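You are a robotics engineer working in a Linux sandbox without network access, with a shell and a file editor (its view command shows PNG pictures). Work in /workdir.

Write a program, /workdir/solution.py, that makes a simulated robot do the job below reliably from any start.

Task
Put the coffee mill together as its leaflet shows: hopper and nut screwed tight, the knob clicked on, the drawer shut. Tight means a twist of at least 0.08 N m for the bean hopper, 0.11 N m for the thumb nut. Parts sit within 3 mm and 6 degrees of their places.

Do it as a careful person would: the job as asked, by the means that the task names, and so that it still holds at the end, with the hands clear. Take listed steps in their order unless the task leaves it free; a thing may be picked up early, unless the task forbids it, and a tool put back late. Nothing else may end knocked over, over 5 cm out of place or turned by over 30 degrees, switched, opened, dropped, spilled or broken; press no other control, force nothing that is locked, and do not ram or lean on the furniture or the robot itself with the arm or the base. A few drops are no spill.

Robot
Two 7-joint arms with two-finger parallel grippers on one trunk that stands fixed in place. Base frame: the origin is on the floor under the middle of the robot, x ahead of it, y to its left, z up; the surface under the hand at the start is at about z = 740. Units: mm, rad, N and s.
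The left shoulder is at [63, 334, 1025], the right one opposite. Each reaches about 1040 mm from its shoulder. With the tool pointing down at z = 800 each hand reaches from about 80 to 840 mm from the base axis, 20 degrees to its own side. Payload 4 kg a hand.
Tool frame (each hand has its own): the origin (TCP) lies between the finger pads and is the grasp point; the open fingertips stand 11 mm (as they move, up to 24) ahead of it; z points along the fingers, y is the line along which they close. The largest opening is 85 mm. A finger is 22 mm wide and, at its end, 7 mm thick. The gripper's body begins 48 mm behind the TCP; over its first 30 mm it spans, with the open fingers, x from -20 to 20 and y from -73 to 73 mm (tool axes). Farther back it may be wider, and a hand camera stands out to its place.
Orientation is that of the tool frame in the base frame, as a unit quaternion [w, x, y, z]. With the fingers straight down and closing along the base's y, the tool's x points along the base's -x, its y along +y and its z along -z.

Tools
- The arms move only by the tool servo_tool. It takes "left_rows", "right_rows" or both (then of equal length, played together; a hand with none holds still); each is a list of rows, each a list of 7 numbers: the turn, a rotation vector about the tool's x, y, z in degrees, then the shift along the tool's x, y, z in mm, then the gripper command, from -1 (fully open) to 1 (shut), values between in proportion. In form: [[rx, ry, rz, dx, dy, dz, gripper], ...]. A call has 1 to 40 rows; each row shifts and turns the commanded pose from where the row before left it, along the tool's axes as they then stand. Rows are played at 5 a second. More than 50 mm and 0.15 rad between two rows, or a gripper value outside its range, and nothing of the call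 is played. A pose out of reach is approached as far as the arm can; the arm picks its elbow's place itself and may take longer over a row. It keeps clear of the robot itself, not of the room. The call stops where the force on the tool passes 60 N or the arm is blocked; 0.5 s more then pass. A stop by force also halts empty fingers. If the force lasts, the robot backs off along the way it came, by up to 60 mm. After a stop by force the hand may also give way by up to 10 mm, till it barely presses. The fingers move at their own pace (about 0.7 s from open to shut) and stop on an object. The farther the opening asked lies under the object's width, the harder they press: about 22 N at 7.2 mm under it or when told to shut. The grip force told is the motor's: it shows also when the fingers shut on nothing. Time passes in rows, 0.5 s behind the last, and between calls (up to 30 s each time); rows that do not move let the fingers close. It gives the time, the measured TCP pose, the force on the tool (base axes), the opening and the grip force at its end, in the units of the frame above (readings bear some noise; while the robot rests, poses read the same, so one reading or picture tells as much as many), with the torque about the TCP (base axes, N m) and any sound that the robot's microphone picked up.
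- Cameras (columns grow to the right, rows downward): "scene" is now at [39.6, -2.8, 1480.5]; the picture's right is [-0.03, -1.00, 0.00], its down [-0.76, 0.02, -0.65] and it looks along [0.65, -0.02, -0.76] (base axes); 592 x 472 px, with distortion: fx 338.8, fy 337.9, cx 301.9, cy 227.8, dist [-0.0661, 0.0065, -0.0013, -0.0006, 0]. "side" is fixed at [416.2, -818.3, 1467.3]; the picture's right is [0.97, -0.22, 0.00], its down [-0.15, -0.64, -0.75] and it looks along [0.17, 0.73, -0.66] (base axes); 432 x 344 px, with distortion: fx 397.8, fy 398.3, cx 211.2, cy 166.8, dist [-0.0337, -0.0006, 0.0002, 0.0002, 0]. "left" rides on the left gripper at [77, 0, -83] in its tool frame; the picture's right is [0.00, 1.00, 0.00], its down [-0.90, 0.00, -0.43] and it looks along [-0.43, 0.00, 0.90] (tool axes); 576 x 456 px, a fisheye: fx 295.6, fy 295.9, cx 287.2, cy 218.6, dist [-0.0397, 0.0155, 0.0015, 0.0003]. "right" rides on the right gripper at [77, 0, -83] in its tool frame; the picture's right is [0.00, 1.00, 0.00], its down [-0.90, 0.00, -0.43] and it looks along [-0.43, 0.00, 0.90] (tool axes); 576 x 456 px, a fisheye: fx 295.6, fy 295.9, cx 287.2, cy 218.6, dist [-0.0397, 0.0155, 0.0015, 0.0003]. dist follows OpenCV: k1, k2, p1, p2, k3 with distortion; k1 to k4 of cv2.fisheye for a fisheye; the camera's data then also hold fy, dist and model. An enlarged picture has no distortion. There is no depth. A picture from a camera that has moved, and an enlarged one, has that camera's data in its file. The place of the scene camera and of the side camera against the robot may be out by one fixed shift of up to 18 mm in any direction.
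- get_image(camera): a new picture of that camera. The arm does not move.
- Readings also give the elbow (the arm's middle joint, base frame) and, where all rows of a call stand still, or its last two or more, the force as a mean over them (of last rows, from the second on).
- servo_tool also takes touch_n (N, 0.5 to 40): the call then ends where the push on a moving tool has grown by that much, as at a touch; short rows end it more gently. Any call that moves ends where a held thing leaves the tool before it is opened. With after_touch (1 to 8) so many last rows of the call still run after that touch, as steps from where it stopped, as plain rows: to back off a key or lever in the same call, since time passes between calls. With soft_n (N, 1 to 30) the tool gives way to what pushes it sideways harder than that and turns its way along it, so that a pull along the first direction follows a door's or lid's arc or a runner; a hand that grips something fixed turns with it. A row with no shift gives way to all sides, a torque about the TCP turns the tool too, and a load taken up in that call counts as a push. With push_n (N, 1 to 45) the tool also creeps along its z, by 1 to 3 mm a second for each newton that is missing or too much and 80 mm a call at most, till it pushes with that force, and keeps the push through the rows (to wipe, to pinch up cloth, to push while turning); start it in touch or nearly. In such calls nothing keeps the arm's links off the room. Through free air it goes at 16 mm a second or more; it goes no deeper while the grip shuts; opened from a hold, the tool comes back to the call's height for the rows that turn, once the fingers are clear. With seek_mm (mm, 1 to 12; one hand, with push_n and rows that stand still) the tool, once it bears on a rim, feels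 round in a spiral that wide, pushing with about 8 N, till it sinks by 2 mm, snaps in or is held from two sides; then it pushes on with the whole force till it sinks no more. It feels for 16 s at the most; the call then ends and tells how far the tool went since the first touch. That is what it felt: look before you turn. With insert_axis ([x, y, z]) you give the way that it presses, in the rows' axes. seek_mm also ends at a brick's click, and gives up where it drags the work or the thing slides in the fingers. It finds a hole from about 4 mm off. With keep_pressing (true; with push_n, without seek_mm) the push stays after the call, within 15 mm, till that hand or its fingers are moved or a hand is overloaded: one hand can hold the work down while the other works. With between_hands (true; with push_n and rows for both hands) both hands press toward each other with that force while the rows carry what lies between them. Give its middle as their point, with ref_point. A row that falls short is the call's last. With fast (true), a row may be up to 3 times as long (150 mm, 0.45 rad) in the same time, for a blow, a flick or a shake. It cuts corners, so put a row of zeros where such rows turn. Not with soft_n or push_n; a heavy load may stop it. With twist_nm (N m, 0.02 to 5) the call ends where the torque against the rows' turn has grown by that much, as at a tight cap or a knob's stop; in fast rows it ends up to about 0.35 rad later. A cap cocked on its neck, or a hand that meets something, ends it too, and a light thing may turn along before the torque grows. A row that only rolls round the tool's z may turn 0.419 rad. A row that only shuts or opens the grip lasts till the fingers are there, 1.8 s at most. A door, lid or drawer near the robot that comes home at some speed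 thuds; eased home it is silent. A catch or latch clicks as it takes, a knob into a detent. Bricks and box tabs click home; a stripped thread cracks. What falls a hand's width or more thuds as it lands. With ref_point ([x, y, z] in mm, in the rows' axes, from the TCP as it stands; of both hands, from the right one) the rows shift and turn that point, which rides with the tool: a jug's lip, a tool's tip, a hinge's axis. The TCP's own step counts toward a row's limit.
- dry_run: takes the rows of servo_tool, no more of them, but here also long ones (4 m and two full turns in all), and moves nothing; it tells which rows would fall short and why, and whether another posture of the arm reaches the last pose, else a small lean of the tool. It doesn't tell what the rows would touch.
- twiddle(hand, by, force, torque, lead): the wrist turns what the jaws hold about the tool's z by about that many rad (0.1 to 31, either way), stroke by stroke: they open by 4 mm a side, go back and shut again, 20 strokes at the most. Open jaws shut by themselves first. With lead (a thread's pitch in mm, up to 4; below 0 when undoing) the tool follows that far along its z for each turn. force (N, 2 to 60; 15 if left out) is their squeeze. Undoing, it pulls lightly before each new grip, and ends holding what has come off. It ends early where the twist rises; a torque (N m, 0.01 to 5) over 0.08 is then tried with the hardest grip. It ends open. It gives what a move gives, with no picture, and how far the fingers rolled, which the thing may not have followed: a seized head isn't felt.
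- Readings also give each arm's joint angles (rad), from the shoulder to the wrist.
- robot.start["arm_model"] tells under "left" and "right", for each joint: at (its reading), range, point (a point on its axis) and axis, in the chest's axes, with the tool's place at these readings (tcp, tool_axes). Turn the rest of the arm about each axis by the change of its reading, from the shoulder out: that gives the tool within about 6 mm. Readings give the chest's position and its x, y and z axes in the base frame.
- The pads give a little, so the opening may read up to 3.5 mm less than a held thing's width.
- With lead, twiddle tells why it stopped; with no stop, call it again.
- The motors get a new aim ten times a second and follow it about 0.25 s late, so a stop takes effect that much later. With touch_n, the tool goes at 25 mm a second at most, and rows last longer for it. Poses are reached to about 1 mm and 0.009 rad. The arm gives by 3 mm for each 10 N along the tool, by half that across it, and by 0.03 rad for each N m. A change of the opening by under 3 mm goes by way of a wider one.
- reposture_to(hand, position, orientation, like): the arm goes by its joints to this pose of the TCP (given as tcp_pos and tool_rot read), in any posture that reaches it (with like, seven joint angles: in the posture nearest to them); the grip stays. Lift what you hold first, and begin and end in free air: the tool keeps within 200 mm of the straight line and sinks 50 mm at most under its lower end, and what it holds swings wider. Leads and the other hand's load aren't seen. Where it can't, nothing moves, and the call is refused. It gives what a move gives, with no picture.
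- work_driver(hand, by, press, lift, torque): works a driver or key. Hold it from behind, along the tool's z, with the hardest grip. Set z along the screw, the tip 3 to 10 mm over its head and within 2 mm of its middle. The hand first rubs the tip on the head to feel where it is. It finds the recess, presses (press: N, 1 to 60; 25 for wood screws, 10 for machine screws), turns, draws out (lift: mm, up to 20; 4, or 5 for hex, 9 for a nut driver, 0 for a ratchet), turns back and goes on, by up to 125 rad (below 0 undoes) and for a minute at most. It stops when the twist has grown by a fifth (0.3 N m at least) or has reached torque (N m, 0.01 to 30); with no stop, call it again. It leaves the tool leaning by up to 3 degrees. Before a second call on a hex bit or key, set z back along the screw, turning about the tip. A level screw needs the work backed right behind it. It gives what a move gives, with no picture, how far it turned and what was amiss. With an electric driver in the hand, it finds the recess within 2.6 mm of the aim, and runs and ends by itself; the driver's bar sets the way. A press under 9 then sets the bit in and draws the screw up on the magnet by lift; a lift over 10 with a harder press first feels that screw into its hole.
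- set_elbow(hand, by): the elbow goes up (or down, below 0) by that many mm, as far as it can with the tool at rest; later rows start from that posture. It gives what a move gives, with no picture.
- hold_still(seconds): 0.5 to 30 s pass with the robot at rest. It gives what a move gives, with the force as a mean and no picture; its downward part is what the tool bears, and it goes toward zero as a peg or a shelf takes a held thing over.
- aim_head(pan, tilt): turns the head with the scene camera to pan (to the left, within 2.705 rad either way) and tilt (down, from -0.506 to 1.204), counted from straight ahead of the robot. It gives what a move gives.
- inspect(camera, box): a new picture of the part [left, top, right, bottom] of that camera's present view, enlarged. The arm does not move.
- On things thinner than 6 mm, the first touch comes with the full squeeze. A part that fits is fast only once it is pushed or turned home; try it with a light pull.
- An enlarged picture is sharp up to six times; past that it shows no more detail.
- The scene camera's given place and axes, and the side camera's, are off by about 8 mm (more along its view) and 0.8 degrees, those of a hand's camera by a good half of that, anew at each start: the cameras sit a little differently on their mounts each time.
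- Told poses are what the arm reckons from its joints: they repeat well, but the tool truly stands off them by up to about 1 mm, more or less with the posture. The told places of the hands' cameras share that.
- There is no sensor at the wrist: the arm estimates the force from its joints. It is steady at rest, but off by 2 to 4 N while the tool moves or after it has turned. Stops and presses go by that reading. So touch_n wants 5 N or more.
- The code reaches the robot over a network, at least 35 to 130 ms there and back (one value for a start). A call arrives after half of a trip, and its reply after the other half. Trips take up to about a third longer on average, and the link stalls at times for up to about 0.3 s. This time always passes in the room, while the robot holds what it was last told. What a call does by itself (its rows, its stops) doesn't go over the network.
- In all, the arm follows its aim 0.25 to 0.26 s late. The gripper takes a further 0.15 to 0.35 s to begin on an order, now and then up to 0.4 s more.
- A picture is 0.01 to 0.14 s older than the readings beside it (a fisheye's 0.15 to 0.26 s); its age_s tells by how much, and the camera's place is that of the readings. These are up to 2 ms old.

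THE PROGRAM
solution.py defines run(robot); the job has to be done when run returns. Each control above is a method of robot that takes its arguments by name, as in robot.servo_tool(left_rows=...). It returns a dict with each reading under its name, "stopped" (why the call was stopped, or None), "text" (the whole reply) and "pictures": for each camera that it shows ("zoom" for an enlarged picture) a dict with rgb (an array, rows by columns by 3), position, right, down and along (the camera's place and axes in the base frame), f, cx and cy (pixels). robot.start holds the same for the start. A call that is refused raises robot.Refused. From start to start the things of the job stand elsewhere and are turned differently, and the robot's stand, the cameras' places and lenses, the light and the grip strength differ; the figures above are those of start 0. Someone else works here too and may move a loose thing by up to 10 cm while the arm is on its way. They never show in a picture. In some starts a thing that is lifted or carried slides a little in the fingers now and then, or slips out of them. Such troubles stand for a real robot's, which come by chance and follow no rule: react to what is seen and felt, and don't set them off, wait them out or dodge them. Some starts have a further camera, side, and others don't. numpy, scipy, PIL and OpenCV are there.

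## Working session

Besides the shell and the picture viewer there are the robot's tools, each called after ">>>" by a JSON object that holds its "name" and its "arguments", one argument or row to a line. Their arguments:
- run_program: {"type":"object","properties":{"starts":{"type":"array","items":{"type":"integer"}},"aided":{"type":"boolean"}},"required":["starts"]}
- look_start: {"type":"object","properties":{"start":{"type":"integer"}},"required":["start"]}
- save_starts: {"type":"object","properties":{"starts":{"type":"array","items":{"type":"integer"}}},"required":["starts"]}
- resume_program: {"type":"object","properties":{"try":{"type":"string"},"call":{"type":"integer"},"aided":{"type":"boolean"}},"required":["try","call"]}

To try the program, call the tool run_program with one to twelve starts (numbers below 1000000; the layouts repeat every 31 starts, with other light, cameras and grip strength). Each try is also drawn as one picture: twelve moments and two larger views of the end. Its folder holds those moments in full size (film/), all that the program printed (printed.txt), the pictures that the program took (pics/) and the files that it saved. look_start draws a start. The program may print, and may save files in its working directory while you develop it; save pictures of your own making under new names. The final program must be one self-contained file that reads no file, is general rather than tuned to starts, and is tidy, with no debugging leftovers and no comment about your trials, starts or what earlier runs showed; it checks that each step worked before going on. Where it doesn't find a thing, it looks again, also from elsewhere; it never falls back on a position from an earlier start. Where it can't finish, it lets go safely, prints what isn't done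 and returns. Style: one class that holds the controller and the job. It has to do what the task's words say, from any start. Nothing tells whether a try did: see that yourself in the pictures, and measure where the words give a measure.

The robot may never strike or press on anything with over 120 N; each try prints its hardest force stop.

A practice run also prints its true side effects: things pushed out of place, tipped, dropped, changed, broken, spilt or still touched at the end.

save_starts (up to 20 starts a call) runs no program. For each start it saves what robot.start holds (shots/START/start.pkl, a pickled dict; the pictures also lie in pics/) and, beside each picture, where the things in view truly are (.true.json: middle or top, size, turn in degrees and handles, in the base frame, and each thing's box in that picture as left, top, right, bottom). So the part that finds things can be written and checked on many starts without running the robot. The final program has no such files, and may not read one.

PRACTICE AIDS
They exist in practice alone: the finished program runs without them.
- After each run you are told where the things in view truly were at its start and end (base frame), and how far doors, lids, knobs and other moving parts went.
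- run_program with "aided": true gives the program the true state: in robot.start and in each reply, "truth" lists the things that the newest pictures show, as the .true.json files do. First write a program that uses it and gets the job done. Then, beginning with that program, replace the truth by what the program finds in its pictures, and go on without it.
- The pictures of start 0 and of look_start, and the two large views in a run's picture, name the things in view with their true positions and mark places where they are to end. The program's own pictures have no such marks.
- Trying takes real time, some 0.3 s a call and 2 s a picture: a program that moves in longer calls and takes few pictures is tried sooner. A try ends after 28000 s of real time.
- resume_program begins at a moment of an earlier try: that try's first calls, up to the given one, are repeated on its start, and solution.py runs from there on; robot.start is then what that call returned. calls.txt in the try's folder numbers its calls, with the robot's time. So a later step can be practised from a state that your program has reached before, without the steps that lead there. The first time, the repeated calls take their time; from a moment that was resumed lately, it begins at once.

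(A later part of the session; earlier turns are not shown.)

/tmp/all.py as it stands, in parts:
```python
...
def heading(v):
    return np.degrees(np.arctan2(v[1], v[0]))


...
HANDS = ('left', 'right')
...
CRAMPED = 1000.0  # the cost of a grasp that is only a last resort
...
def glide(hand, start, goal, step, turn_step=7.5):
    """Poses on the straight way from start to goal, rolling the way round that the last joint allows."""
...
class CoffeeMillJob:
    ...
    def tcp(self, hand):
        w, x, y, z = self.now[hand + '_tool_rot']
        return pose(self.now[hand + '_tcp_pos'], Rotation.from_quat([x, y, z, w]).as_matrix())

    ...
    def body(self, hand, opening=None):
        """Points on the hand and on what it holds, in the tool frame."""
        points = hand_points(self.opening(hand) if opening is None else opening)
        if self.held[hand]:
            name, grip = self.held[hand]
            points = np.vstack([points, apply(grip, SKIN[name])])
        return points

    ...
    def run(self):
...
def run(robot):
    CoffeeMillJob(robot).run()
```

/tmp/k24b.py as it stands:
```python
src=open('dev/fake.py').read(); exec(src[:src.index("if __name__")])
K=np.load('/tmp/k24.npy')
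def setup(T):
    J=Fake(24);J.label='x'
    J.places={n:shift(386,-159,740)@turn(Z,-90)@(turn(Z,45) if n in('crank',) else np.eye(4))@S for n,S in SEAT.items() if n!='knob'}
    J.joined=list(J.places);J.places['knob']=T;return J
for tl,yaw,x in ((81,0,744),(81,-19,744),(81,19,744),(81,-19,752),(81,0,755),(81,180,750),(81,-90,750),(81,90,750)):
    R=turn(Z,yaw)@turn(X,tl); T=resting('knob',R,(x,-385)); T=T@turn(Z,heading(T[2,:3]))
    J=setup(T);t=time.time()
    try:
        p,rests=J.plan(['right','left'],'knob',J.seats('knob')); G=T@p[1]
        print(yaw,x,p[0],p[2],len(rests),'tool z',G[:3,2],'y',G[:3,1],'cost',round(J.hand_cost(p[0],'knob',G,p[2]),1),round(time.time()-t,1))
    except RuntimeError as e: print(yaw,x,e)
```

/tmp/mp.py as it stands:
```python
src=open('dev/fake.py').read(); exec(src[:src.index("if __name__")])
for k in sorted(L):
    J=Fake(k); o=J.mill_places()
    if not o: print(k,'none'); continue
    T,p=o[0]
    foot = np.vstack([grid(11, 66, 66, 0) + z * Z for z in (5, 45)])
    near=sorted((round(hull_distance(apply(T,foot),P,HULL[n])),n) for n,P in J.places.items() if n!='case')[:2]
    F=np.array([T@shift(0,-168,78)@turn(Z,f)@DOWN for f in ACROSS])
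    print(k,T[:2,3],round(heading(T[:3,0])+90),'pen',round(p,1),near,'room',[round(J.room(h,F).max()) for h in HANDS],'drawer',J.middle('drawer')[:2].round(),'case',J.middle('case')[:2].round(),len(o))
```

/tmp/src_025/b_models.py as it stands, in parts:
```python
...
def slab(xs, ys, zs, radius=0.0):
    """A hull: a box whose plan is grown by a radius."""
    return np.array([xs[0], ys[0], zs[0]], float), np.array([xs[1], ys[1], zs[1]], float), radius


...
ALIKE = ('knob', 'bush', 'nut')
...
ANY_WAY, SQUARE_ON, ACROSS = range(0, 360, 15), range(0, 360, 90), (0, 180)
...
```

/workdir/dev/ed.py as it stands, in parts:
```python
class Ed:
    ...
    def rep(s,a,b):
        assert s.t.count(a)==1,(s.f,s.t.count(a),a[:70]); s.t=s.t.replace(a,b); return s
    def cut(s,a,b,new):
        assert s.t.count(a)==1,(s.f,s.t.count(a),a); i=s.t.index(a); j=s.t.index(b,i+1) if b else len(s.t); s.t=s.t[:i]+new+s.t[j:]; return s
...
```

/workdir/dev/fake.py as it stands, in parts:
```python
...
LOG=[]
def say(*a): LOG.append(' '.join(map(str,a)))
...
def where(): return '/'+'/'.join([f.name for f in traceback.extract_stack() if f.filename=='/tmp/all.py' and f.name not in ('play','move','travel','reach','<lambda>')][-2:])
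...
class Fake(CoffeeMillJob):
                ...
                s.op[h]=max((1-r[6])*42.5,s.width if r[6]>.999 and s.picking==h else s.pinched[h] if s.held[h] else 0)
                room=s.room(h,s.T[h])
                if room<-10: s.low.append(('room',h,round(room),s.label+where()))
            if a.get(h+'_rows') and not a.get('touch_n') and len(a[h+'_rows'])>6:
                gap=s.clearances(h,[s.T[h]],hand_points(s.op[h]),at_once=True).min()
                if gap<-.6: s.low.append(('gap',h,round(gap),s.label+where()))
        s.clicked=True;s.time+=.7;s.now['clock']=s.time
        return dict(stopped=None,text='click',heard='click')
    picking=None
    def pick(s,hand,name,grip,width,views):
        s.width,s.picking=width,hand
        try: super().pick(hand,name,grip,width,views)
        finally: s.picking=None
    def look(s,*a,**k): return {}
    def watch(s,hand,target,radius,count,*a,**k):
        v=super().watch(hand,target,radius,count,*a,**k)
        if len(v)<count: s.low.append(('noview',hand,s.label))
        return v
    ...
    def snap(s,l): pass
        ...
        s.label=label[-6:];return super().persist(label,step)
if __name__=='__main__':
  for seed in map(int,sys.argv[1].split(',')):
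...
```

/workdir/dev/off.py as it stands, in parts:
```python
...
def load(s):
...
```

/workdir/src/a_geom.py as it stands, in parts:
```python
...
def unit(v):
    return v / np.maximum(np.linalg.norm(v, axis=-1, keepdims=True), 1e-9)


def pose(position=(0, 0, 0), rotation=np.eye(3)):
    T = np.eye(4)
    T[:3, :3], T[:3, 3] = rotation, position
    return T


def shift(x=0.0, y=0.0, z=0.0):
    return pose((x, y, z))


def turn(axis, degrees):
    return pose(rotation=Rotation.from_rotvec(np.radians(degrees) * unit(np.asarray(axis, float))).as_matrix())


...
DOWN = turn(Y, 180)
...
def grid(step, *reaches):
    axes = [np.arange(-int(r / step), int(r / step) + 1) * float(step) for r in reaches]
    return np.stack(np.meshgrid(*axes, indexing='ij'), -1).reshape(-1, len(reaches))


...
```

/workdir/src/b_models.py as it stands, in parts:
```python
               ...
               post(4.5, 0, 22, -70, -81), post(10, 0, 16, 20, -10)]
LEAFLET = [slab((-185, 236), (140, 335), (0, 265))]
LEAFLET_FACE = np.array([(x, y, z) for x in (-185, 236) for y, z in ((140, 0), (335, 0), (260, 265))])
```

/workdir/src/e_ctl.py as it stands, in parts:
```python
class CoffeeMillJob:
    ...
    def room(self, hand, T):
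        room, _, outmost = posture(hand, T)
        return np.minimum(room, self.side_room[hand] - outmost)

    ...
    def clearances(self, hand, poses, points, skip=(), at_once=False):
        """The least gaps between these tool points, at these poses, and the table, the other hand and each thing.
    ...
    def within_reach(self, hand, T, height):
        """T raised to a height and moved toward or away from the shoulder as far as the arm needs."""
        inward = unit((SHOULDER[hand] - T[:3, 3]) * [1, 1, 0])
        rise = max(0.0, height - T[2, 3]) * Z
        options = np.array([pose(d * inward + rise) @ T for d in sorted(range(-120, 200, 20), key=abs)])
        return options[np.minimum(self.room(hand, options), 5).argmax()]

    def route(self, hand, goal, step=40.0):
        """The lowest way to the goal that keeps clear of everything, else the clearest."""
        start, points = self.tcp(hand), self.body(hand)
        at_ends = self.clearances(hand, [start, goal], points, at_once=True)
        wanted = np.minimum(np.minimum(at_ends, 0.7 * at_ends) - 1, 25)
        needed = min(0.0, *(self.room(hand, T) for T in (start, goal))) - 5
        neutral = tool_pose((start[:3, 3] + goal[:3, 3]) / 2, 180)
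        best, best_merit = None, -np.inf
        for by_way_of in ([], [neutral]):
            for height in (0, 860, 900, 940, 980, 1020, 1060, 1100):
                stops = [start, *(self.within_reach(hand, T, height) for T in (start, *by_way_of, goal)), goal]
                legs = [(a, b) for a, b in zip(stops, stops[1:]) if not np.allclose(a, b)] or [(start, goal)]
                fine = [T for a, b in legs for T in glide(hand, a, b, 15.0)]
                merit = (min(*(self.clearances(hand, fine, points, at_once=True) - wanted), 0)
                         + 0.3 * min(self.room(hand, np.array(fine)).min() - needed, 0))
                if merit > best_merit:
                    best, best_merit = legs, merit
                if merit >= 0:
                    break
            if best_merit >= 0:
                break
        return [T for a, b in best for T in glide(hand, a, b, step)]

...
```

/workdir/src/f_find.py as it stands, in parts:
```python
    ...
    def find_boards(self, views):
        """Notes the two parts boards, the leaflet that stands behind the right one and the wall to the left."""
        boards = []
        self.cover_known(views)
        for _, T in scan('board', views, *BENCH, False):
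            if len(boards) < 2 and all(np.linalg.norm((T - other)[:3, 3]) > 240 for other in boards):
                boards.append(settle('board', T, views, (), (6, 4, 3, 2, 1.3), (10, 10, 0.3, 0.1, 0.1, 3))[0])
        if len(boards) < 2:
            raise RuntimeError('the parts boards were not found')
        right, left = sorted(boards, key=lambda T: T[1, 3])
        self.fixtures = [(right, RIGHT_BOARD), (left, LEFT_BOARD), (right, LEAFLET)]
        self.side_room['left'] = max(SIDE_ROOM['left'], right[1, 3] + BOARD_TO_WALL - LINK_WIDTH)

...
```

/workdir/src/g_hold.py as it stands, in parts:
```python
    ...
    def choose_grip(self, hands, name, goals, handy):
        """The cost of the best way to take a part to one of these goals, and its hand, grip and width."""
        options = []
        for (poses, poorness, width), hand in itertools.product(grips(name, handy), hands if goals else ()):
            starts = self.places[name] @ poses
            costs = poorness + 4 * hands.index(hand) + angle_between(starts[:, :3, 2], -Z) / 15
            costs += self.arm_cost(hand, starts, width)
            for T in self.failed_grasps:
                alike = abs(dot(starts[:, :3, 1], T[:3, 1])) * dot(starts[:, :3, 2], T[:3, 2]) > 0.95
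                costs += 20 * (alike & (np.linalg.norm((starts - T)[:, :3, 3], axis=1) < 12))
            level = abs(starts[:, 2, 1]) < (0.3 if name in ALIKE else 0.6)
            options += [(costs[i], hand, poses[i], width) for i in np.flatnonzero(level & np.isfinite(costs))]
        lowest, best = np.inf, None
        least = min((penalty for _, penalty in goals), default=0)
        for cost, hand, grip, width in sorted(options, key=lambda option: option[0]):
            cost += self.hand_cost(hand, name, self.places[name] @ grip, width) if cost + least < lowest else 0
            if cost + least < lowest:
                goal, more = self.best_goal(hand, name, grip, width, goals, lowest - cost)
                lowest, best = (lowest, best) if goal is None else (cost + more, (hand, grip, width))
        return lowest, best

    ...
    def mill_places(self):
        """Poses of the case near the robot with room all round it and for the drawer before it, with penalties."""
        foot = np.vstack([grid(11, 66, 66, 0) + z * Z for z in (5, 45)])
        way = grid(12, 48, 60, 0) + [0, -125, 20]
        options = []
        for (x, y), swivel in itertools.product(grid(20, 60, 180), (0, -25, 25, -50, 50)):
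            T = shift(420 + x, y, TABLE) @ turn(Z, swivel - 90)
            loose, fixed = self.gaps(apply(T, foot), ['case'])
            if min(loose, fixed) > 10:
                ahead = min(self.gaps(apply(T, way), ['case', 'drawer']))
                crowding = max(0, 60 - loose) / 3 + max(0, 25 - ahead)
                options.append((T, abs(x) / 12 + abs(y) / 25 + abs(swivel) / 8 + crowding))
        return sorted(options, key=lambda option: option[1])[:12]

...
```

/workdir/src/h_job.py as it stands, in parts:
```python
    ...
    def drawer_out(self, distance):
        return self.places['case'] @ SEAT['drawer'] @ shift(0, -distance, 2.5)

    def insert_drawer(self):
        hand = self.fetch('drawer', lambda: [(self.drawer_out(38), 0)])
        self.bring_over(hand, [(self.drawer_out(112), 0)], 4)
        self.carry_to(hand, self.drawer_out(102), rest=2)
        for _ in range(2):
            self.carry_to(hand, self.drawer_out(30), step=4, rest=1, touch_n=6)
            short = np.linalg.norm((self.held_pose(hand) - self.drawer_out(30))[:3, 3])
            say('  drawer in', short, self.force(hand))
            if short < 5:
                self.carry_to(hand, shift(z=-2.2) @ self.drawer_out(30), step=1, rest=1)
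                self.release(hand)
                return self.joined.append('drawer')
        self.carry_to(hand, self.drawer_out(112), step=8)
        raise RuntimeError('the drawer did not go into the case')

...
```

```bash
cd /workdir; export OMP_NUM_THREADS=1 OPENBLAS_NUM_THREADS=1; grep -n "def unit" -A3 src/a_geom.py; grep -n "LEAFLET" src/*.py dev/*.py | cut -c1-170; cat > /tmp/e1.py <<'E'
import sys; sys.path.insert(0,'dev')
from ed import Ed
with Ed('b_models.py') as e:
    e.rep("""LEAFLET = [slab((-185, 236), (140, 335), (0, 265))]
LEAFLET_FACE = np.array([(x, y, z) for x in (-185, 236) for y, z in ((140, 0), (335, 0), (260, 265))])""",
"""LEAFLET_LEAN = shift(y=140) @ turn(X, -24.4)  # it leans back from the far edge of the right board
LEAFLET = [slab((-185, 236), (0, 178), (0, 291))]
LEAFLET_FACE = np.array([(x, y, z) for x in (-185, 236) for y, z in ((0, 0), (178, 81), (0, 291))])""")
with Ed('f_find.py') as e:
    e.rep("(right, LEAFLET)]","(right @ LEAFLET_LEAN, LEAFLET)]")
with Ed('g_hold.py') as e:
    e.rep("""            level = abs(starts[:, 2, 1]) < (0.3 if name in ALIKE else 0.6)
            options += [(costs[i], hand, poses[i], width) for i in np.flatnonzero(level & np.isfinite(costs))]
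""","""            slant = abs(starts[:, 2, 1])
            costs += 2 * CRAMPED * (slant > 0.3) * (name in ALIKE)
            options += [(costs[i], hand, poses[i], width) for i in np.flatnonzero((slant < 0.6) & np.isfinite(costs))]
""")
    e.rep("""        \"\"\"Poses of the case near the robot with room all round it and for the drawer before it, with penalties.\"\"\"
""","""        \"\"\"Poses of the case, with penalties, that leave room all round it and let either hand hold the drawer
        before it.\"\"\"
""")
    e.rep("""        options = []
        for (x, y), swivel in itertools.product(grid(20, 60, 180)""","""        at_drawer = np.array([shift(0, -168, 78) @ turn(Z, flip) @ DOWN for flip in ACROSS])
        options = []
        for (x, y), swivel in itertools.product(grid(20, 60, 180)""")
    e.rep("""                crowding = max(0, 60 - loose) / 3 + max(0, 25 - ahead)
""","""                room = min(self.room(hand, T @ at_drawer).max() for hand in HANDS)
                crowding = max(0, 60 - loose) / 3 + max(0, 25 - ahead) + max(0, 20 - room) / 3
""")
with Ed('h_job.py') as e:
    e.rep("lambda: [(self.drawer_out(38), 0)]","lambda: [(self.drawer_out(112), 0)]")
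with Ed('e_ctl.py') as e:
    e.cut("        for by_way_of in ([], [neutral]):\n","        return [T for a, b in best for T in glide(hand, a, b, step)]","""        sidesteps = (start, goal), (self.off_mill(start), goal), (start, self.off_mill(goal))
        heights = 0, 860, 900, 940, 980, 1020, 1060, 1100
        for (first, last), by_way_of, height in itertools.product(sidesteps, ([], [neutral]), heights):
            stops = [start, first, *(self.within_reach(hand, T, height) for T in (first, *by_way_of, last)), last, goal]
            legs = [(a, b) for a, b in zip(stops, stops[1:]) if not np.allclose(a, b)] or [(start, goal)]
            fine = [T for a, b in legs for T in glide(hand, a, b, 15.0)]
            merit = (min(*(self.clearances(hand, fine, points, at_once=True) - wanted), 0)
                     + 0.3 * min(self.room(hand, np.array(fine)).min() - needed, 0))
            if merit > best_merit + 2 * (first is not start or last is not goal):
                best, best_merit = legs, merit
            if merit >= 0:
                break
""")
    e.rep("    def route(self, hand, goal, step=40.0):\n","""    def off_mill(self, T):
        \"\"\"T moved away from the mill, out from under what may overhang it.\"\"\"
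        return pose(55 * unit((T - self.places.get('case', T))[:3, 3] * [1, 1, 0]) + 10 * Z) @ T

    def route(self, hand, goal, step=40.0):
""")
E
cat dev/ed.py; python3 /tmp/e1.py; sed -n '/def off_mill/,/def travel/p' src/e_ctl.py
python3 - <<'E'
import pickle,numpy as np
exec(open('dev/off.py').read())
L=pickle.load(open('dev/layouts.pkl','rb'))
if len(L[0][1][2][1])==1 and L[0][1][2][1][0][0][1]==140:
    L={k:(T,[f[0],f[1],(f[0][0]@LEAFLET_LEAN,LEAFLET)],r) for k,(T,f,r) in L.items()}
    pickle.dump(L,open('dev/layouts.pkl','wb'));print('updated')
E
python3 /tmp/k24b.py; python3 /tmp/mp.py
```

```text
20:def unit(v):
21-    return v / np.maximum(np.linalg.norm(v, axis=-1, keepdims=True), 1e-9)
22-
23-
src/b_models.py:278:LEAFLET = [slab((-185, 236), (140, 335), (0, 265))]
src/b_models.py:279:LEAFLET_FACE = np.array([(x, y, z) for x in (-185, 236) for y, z in ((140, 0), (335, 0), (260, 265))])
src/f_find.py:22:        self.fixtures = [(right, RIGHT_BOARD), (left, LEFT_BOARD), (right, LEAFLET)]
src/f_find.py:30:                cover(view, apply(T, LEAFLET_FACE))
class Ed:
    def __init__(s,f): s.f='/workdir/src/'+f; s.t=open(s.f).read()
    def rep(s,a,b):
        assert s.t.count(a)==1,(s.f,s.t.count(a),a[:70]); s.t=s.t.replace(a,b); return s
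    def cut(s,a,b,new):
        assert s.t.count(a)==1,(s.f,s.t.count(a),a); i=s.t.index(a); j=s.t.index(b,i+1) if b else len(s.t); s.t=s.t[:i]+new+s.t[j:]; return s
    def __enter__(s): return s
    def __exit__(s,e,*a):
        if not e: open(s.f,'w').write(s.t)
    def off_mill(self, T):
        """T moved away from the mill, out from under what may overhang it."""
        return pose(55 * unit((T - self.places.get('case', T))[:3, 3] * [1, 1, 0]) + 10 * Z) @ T

    def route(self, hand, goal, step=40.0):
        """The lowest way to the goal that keeps clear of everything, else the clearest."""
        start, points = self.tcp(hand), self.body(hand)
        at_ends = self.clearances(hand, [start, goal], points, at_once=True)
        wanted = np.minimum(np.minimum(at_ends, 0.7 * at_ends) - 1, 25)
        needed = min(0.0, *(self.room(hand, T) for T in (start, goal))) - 5
        neutral = tool_pose((start[:3, 3] + goal[:3, 3]) / 2, 180)
        best, best_merit = None, -np.inf
        sidesteps = (start, goal), (self.off_mill(start), goal), (start, self.off_mill(goal))
        heights = 0, 860, 900, 940, 980, 1020, 1060, 1100
        for (first, last), by_way_of, height in itertools.product(sidesteps, ([], [neutral]), heights):
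            stops = [start, first, *(self.within_reach(hand, T, height) for T in (first, *by_way_of, last)), last, goal]
            legs = [(a, b) for a, b in zip(stops, stops[1:]) if not np.allclose(a, b)] or [(start, goal)]
            fine = [T for a, b in legs for T in glide(hand, a, b, 15.0)]
            merit = (min(*(self.clearances(hand, fine, points, at_once=True) - wanted), 0)
                     + 0.3 * min(self.room(hand, np.array(fine)).min() - needed, 0))
            if merit > best_merit + 2 * (first is not start or last is not goal):
                best, best_merit = legs, merit
            if merit >= 0:
                break
        return [T for a, b in best for T in glide(hand, a, b, step)]

    def travel(self, hand, goal, rest=0):
updated
0 744 right 32.0 0 tool z [ 0.18  0.59 -0.79] y [-0.97 -0.04 -0.26] cost 1.8 0.1
-19 744 right 32.0 0 tool z [ 0.19  0.56 -0.81] y [ 0.95 -0.33 -0.  ] cost 1.1 0.0
19 744 right 32.0 120 tool z [ 0.09  0.42 -0.9 ] y [-0.9  -0.35 -0.26] cost 2.8 1.5
-19 752 right 32.0 0 tool z [ 0.19  0.56 -0.81] y [ 0.95 -0.33 -0.  ] cost 1.1 0.0
0 755 right 32.0 0 tool z [ 0.18  0.59 -0.79] y [-0.97 -0.04 -0.26] cost 3.9 0.1
180 750 right 32.0 0 tool z [ 0.18 -0.59 -0.79] y [ 0.97 -0.04  0.26] cost 1.8 0.1
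-90 750 right 32.0 0 tool z [ 0.78  0.   -0.63] y [-0.  1.  0.] cost 6.1 0.0
90 750 right 32.0 64 tool z [ 0.4   0.25 -0.88] y [ 0.04 -0.97 -0.26] cost 1.3 2.2
0 [400.  60.] 0 pen 7.1 [(51, 'bush'), (65, 'drawer')] room [22, 54] drawer [491. 247.] case [672. -70.] 12
1 [380.   0.] 0 pen 3.3 [(69, 'crank'), (77, 'knob')] room [34, 34] drawer [631. 394.] case [648.  -3.] 12
2 [420.   0.] 0 pen 0.8 [(58, 'nut'), (153, 'ring')] room [40, 40] drawer [747. 253.] case [734.  69.] 12
3 [400.  60.] 0 pen 4.1 [(68, 'crank'), (73, 'nut')] room [22, 54] drawer [764. 183.] case [704.  -5.] 12
4 [420. -80.] 0 pen 4.6 [(56, 'bush'), (132, 'nut')] room [62, 20] drawer [803. 127.] case [646. -69.] 12
5 [400.   0.] 0 pen 2.3 [(58, 'ring'), (83, 'nut')] room [37, 37] drawer [720.  59.] case [ 675. -121.] 12
6 [420.   0.] 0 pen 0.0 [(98, 'spindle'), (140, 'nut')] room [40, 40] drawer [699. 121.] case [513. -56.] 12
7 [420.   0.] 0 pen 0.0 [(105, 'bush'), (133, 'nut')] room [40, 40] drawer [682. 292.] case [703.  44.] 12
8 [400. 160.] 25 pen 12.1 [(62, 'ring'), (70, 'drawer')] room [17, 64] drawer [462. -30.] case [659. -70.] 12
9 [360. -20.] 0 pen 20.9 [(15, 'bush'), (27, 'hopper')] room [22, 22] drawer [764. 165.] case [618.  -9.] 12
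10 [380.   0.] 0 pen 4.0 [(58, 'ring'), (163, 'drawer')] room [34, 34] drawer [487. 287.] case [664.  47.] 12
11 [420.   0.] 0 pen 0.0 [(137, 'spindle'), (153, 'drawer')] room [40, 40] drawer [658. 203.] case [555.  26.] 12
12 [420. -20.] 0 pen 0.8 [(70, 'ring'), (92, 'spindle')] room [45, 35] drawer [714.  43.] case [ 638. -129.] 12
13 [420.  60.] 0 pen 2.4 [(73, 'knob'), (125, 'bush')] room [25, 56] drawer [808. 378.] case [496. 134.] 12
14 [420.   0.] 0 pen 0.0 [(169, 'crank'), (172, 'bush')] room [40, 40] drawer [741. 213.] case [534.  27.] 12
15 [420. 100.] 0 pen 5.5 [(68, 'drawer'), (82, 'ring')] room [16, 68] drawer [515. -80.] case [ 684. -107.] 12
16 [420. -40.] 0 pen 1.6 [(66, 'crank'), (89, 'bush')] room [51, 30] drawer [728. 241.] case [709.  76.] 12
17 [400.  60.] 0 pen 4.1 [(72, 'nut'), (134, 'ring')] room [22, 54] drawer [618. 540.] case [530. 136.] 12
18 [400.   0.] 0 pen 1.7 [(62, 'nut'), (65, 'ring')] room [37, 37] drawer [691. 159.] case [713. -18.] 12
19 [360.  40.] 25 pen 9.7 [(60, 'crank'), (65, 'bush')] room [38, 25] drawer [699. 281.] case [652.  81.] 12
20 [420.   0.] 0 pen 0.0 [(67, 'crank'), (76, 'nut')] room [40, 40] drawer [825.  70.] case [ 707. -138.] 12
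21 [420. -40.] 0 pen 9.2 [(37, 'bush'), (38, 'hopper')] room [51, 30] drawer [757. 178.] case [663.  21.] 12
22 [ 420. -120.] 0 pen 9.0 [(56, 'ring'), (60, 'crank')] room [75, 11] drawer [631. 184.] case [ 654. -136.] 12
23 [360.   0.] 0 pen 11.4 [(41, 'drawer'), (60, 'knob')] room [22, 22] drawer [530.  29.] case [711. -31.] 12
24 [ 380. -140.] -25 pen 13.5 [(57, 'crank'), (74, 'bush')] room [56, 19] drawer [657. 136.] case [653. -17.] 12
25 [380.   0.] 0 pen 3.3 [(72, 'ring'), (135, 'bush')] room [34, 34] drawer [748. 154.] case [705. -21.] 12
26 [420.   0.] 0 pen 0.0 [(81, 'nut'), (84, 'spindle')] room [40, 40] drawer [697. 239.] case [ 658. -114.] 12
27 [360.   0.] 0 pen 5.0 [(61, 'ring'), (63, 'crank')] room [22, 22] drawer [690. 192.] case [643.  -5.] 12
28 [360.   0.] 0 pen 5.0 [(70, 'nut'), (101, 'knob')] room [22, 22] drawer [705. 171.] case [634. -12.] 12
29 [360. -60.] -25 pen 26.0 [(14, 'nut'), (26, 'hopper')] room [31, 37] drawer [749.  88.] case [642. -75.] 4
```

```bash
cd /workdir; export OMP_NUM_THREADS=1 OPENBLAS_NUM_THREADS=1; nproc; python3 - <<'E'
s=open('dev/fake.py').read()
if 'def route' not in s:
    s=s.replace("    picking=None\n","""    def route(s,hand,goal,step=40.):
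        P=super().route(hand,goal,step)
        fine=[T for a,b in zip([s.tcp(hand)]+P,P) for T in glide(hand,a,b,20)]
        g=s.clearances(hand,fine,s.body(hand),at_once=True);e=s.clearances(hand,[s.tcp(hand),goal],s.body(hand),at_once=True)
        bad=(g<np.minimum(8,e*.5))&(g<e-2)
        if bad.any(): s.low.append(('route%d'%np.flatnonzero(bad)[0],hand,round(g[bad].min()),s.label+where()))
        return P
    picking=None
""",1)
    open('dev/fake.py','w').write(s)
E
N=$(nproc); python3 -c "exec(open('dev/off.py').read())"; sed -i 's#open(./tmp/all.py.,.w.).write(\(.*\));exec(compile(open(./tmp/all.py.).read(),#exec(compile(\1,#' dev/off.py; head -2 dev/off.py | cut -c1-200; time (echo 29 24 23 8 9 21 22 4 28 18 20 19 | tr ' ' '\n' | xargs -P $N -I{} timeout 200 python3 dev/fake.py {})
```

```text
1
import sys,pickle,glob,json,time,os
exec(compile(''.join(open(f).read() for f in sorted(glob.glob('/workdir/src/[a-z]_*.py'))),'/tmp/all.py','exec'))
The coffee mill is put together.
29 27s sim 875 case R, drawer L staged, drawer L, ring L, spindle L, hopper L, bush R, setter R, crank R, nut R, knob R, ['  fork right 30.0'] {('route1', 'left', 'e ring/measure_mill/watch'): 6, ('route10', 'right', 'he nut/put_on/bring_over'): 0}
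The coffee mill is put together.
24 34s sim 865 case R, drawer L, ring L, spindle L, hopper L, bush R, setter R, crank R, nut R, knob R, ['  fork left 23.937430249678755'] {('route1', 'left', 'pindle/measure/watch'): 3, ('gap', 'left', 'hopper/put_on/bring_over'): -3, ('route1', 'left', 'he nut/measure_mill/watch'): 2}
The coffee mill is put together.
23 26s sim 827 case R, drawer L, ring L, spindle L, hopper L, bush R, setter R, crank L, nut R, knob R, ['  fork right 30.0'] {}
The coffee mill is put together.
8 41s sim 909 case R, drawer R, ring L, spindle L, hopper L, bush R, setter R, crank R, nut R staged, nut L, knob R, ['  fork right 23.9374302496785'] {('route1', 'right', 'setter/measure/watch'): 0}
The coffee mill is put together.
9 25s sim 835 case R, drawer L, ring L, spindle L, hopper L, bush R, setter R, crank R staged, crank R, nut R, knob R, ['  fork right 30.0'] {}
The coffee mill is put together.
21 25s sim 850 case L, drawer L, ring L, spindle L, hopper L, bush R, setter R, crank R, nut R, knob R, ['  fork left 27.0'] {}
The coffee mill is put together.
22 34s sim 883 case R, drawer L, ring L, spindle L, hopper L, bush R, setter R, crank R, nut R, knob R, ['  fork left 30.0'] {('route1', 'left', 'e ring/measure/watch'): 2, ('route1', 'left', 'pindle/measure/watch'): 6}
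The coffee mill is put together.
4 25s sim 870 case R, drawer L, ring L, spindle L, hopper L, bush L, setter R, crank R, nut R, knob R, ['  fork right 20.355375400618193'] {}
The coffee mill is put together.
28 25s sim 816 case R, drawer L, ring L, spindle L, hopper L, bush R, setter R, crank R, nut R, knob R, ['  fork right 30.0'] {}
The coffee mill is put together.
18 25s sim 843 case R, drawer L, ring R, spindle L, hopper L, bush R, setter R, crank R, nut L, knob R, ['  fork left 27.0'] {}
The coffee mill is put together.
20 25s sim 871 case R, drawer R, ring L, spindle L, hopper L, bush R, setter R, crank R, nut R, knob R, ['  fork left 27.0'] {}
The coffee mill is put together.
19 25s sim 830 case L, drawer L, ring L, spindle L, hopper L, bush L, setter R, crank R, nut R, knob R, ['  fork left 30.0'] {('route1', 'right', 'e knob/measure/watch'): 4}
real	5m41.812s
user	5m35.915s
sys	0m0.816s
```

```bash
cd /workdir; export OMP_NUM_THREADS=1 OPENBLAS_NUM_THREADS=1; sed -i 's/return pose(55 \* unit((T - self.places.get(.case., T))\[:3, 3\] \* \[1, 1, 0\]) + 10 \* Z) @ T/return pose(80 * unit((T - self.places.get('"'"'case'"'"', T))[:3, 3] * [1, 1, 0]) + 15 * Z) @ T/' src/e_ctl.py; grep -n "80 \* unit" src/e_ctl.py; timeout 100 python3 dev/fake.py 29; dev/final.sh; python3 dev/lint.py solution.py; awk 'length>120' solution.py | wc -l; grep -c "say(\|snap(" solution.py; diff solution.py /tmp/solution_025.py | grep -c '^[<>]'; cp solution.py /tmp/solution_026.py; cp -r src /tmp/src_026
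```

```text
116:        return pose(80 * unit((T - self.places.get('case', T))[:3, 3] * [1, 1, 0]) + 15 * Z) @ T
The coffee mill is put together.
29 27s sim 875 case R, drawer L staged, drawer L, ring L, spindle L, hopper L, bush R, setter R, crank R, nut R, knob R, ['  fork right 30.0'] {('route1', 'left', 'e ring/measure_mill/watch'): 6, ('route10', 'right', 'he nut/put_on/bring_over'): 0}
1903 solution.py
unused top {'run'}
unused methods {'__init__'}
0
0
48
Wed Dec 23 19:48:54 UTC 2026
```

```bash
cd /workdir; export OMP_NUM_THREADS=1 OPENBLAS_NUM_THREADS=1; cat > /tmp/r29b.py <<'E'
src=open('dev/fake.py').read(); exec(src[:src.index("if __name__")])
class F(Fake):
    def route(s,hand,goal,step=40.):
        P=super().route(hand,goal,step)
        if 'nut' in s.label and 'bring' in where():
            print(list(s.places), s.places['crank'][:3,3],heading(s.places['crank'][:3,0]),'tool x',s.tcp(hand)[:3,0])
            for T in [s.tcp(hand)]+P: print(T[:3,3],T[:3,0],s.clearances(hand,[T],s.body(hand),at_once=True).round())
            T=s.off_mill(s.tcp(hand));print('off',T[:3,3],s.clearances(hand,glide(hand,s.tcp(hand),T,10),s.body(hand),at_once=True).round(),s.room(hand,T))
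            raise TimeoutError
        return P
LOG.clear();J=F(29);J.run()
E
timeout 100 python3 /tmp/r29b.py
```

```text
['knob', 'case', 'drawer', 'ring', 'spindle', 'hopper', 'bush', 'setter', 'crank'] [360. -60. 913.] -69.99999999999989 tool x [ 0.93 -0.36 -0.12]
[ 431.77 -129.68  795.41] [ 0.93 -0.36 -0.12] [ 30. 299. 241.  15.  37.  55.  60.  21.  55.  49.   4.  71. 163. 267.]
[ 431.77 -129.68  832.85] [ 0.93 -0.36 -0.12] [ 67. 297. 257.  18.  39.  56.  62.  32.  55.  48.   0.  90. 185. 283.]
[ 431.77 -129.68  870.28] [ 0.93 -0.36 -0.12] [105. 295. 274.  27.  59.  61.  63.  31.  63.  58.  14. 118. 201. 298.]
[ 431.77 -129.68  907.71] [ 0.93 -0.36 -0.12] [142. 286. 295.  59.  91.  71.  71.  35.  68.  60.  15. 150. 222. 314.]
[ 431.77 -129.68  945.14] [ 0.93 -0.36 -0.12] [180. 276. 319.  96. 126.  96.  76.  51.  71.  62.  14. 184. 246. 329.]
[ 431.77 -129.68  982.57] [ 0.93 -0.36 -0.12] [217. 271. 345. 132. 163. 126.  79.  82.  89.  78.  31. 220. 274. 344.]
[ 431.77 -129.68 1020.  ] [ 0.93 -0.36 -0.12] [255. 269. 379. 167. 199. 160.  96. 116. 117. 105.  62. 256. 304. 408.]
[ 422.99 -120.83 1020.  ] [ 0.96 -0.24 -0.12] [254. 260. 388. 163. 197. 155.  86. 112. 110.  98.  59. 259. 300. 418.]
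[ 414.21 -111.99 1020.  ] [ 0.99 -0.12 -0.11] [254. 251. 397. 160. 196. 151.  76. 110. 103.  92.  58. 263. 298. 427.]
[ 405.44 -103.14 1020.  ] [ 0.99  0.   -0.11] [254. 243. 407. 158. 195. 148.  69. 107.  98.  87.  59. 266. 296. 435.]
[ 396.66  -94.3  1020.  ] [ 0.99  0.12 -0.11] [254. 231. 417. 157. 195. 146.  63. 104.  95.  83.  61. 270. 295. 443.]
[ 387.88  -85.45 1020.  ] [ 0.96  0.24 -0.11] [254. 220. 428. 156. 195. 146.  59. 102.  92.  82.  63. 275. 296. 450.]
[ 379.1   -76.61 1020.  ] [ 0.93  0.36 -0.11] [254. 210. 438. 156. 195. 145.  56. 102.  92.  82.  66. 280. 297. 456.]
[ 370.33  -67.76 1020.  ] [ 0.88  0.47 -0.12] [254. 200. 449. 156. 195. 145.  56. 102.  92.  82.  66. 286. 298. 459.]
[ 361.55  -58.91 1020.  ] [ 0.81  0.57 -0.12] [255. 179. 460. 157. 193. 146.  56. 102.  92.  82.  67. 292. 299. 462.]
[361.55 -58.91 981.41] [ 0.81  0.57 -0.12] [216. 180. 438. 118. 155. 107.  17.  63.  53.  43.  28. 260. 268. 426.]
off [ 489.16 -185.41  810.41] [ 32. 305. 177.  23.  46.  63.  69.  30.  64.  58.  10.  36. 167. 221.] 85.39962757622055
Not done: fit the nut; fit the knob; set the crank as the leaflet shows it; check that the drawer is shut
```

```bash
cd /workdir; export OMP_NUM_THREADS=1 OPENBLAS_NUM_THREADS=1; sed -i 's/if merit > best_merit + 2 \* (first is not start or last is not goal):/if merit > best_merit:/' src/e_ctl.py; timeout 100 python3 dev/fake.py 29; dev/final.sh; python3 dev/lint.py solution.py; cp solution.py /tmp/solution_026.py; rm -rf /tmp/src_026; cp -r src /tmp/src_026; python3 -c "import solution"
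```

```text
The coffee mill is put together.
29 25s sim 875 case R, drawer L staged, drawer L, ring L, spindle L, hopper L, bush R, setter R, crank R, nut R, knob R, ['  fork right 30.0'] {('route1', 'left', 'e ring/measure_mill/watch'): 6}
1903 solution.py
unused top {'run'}
unused methods {'__init__'}
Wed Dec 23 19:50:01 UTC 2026
```

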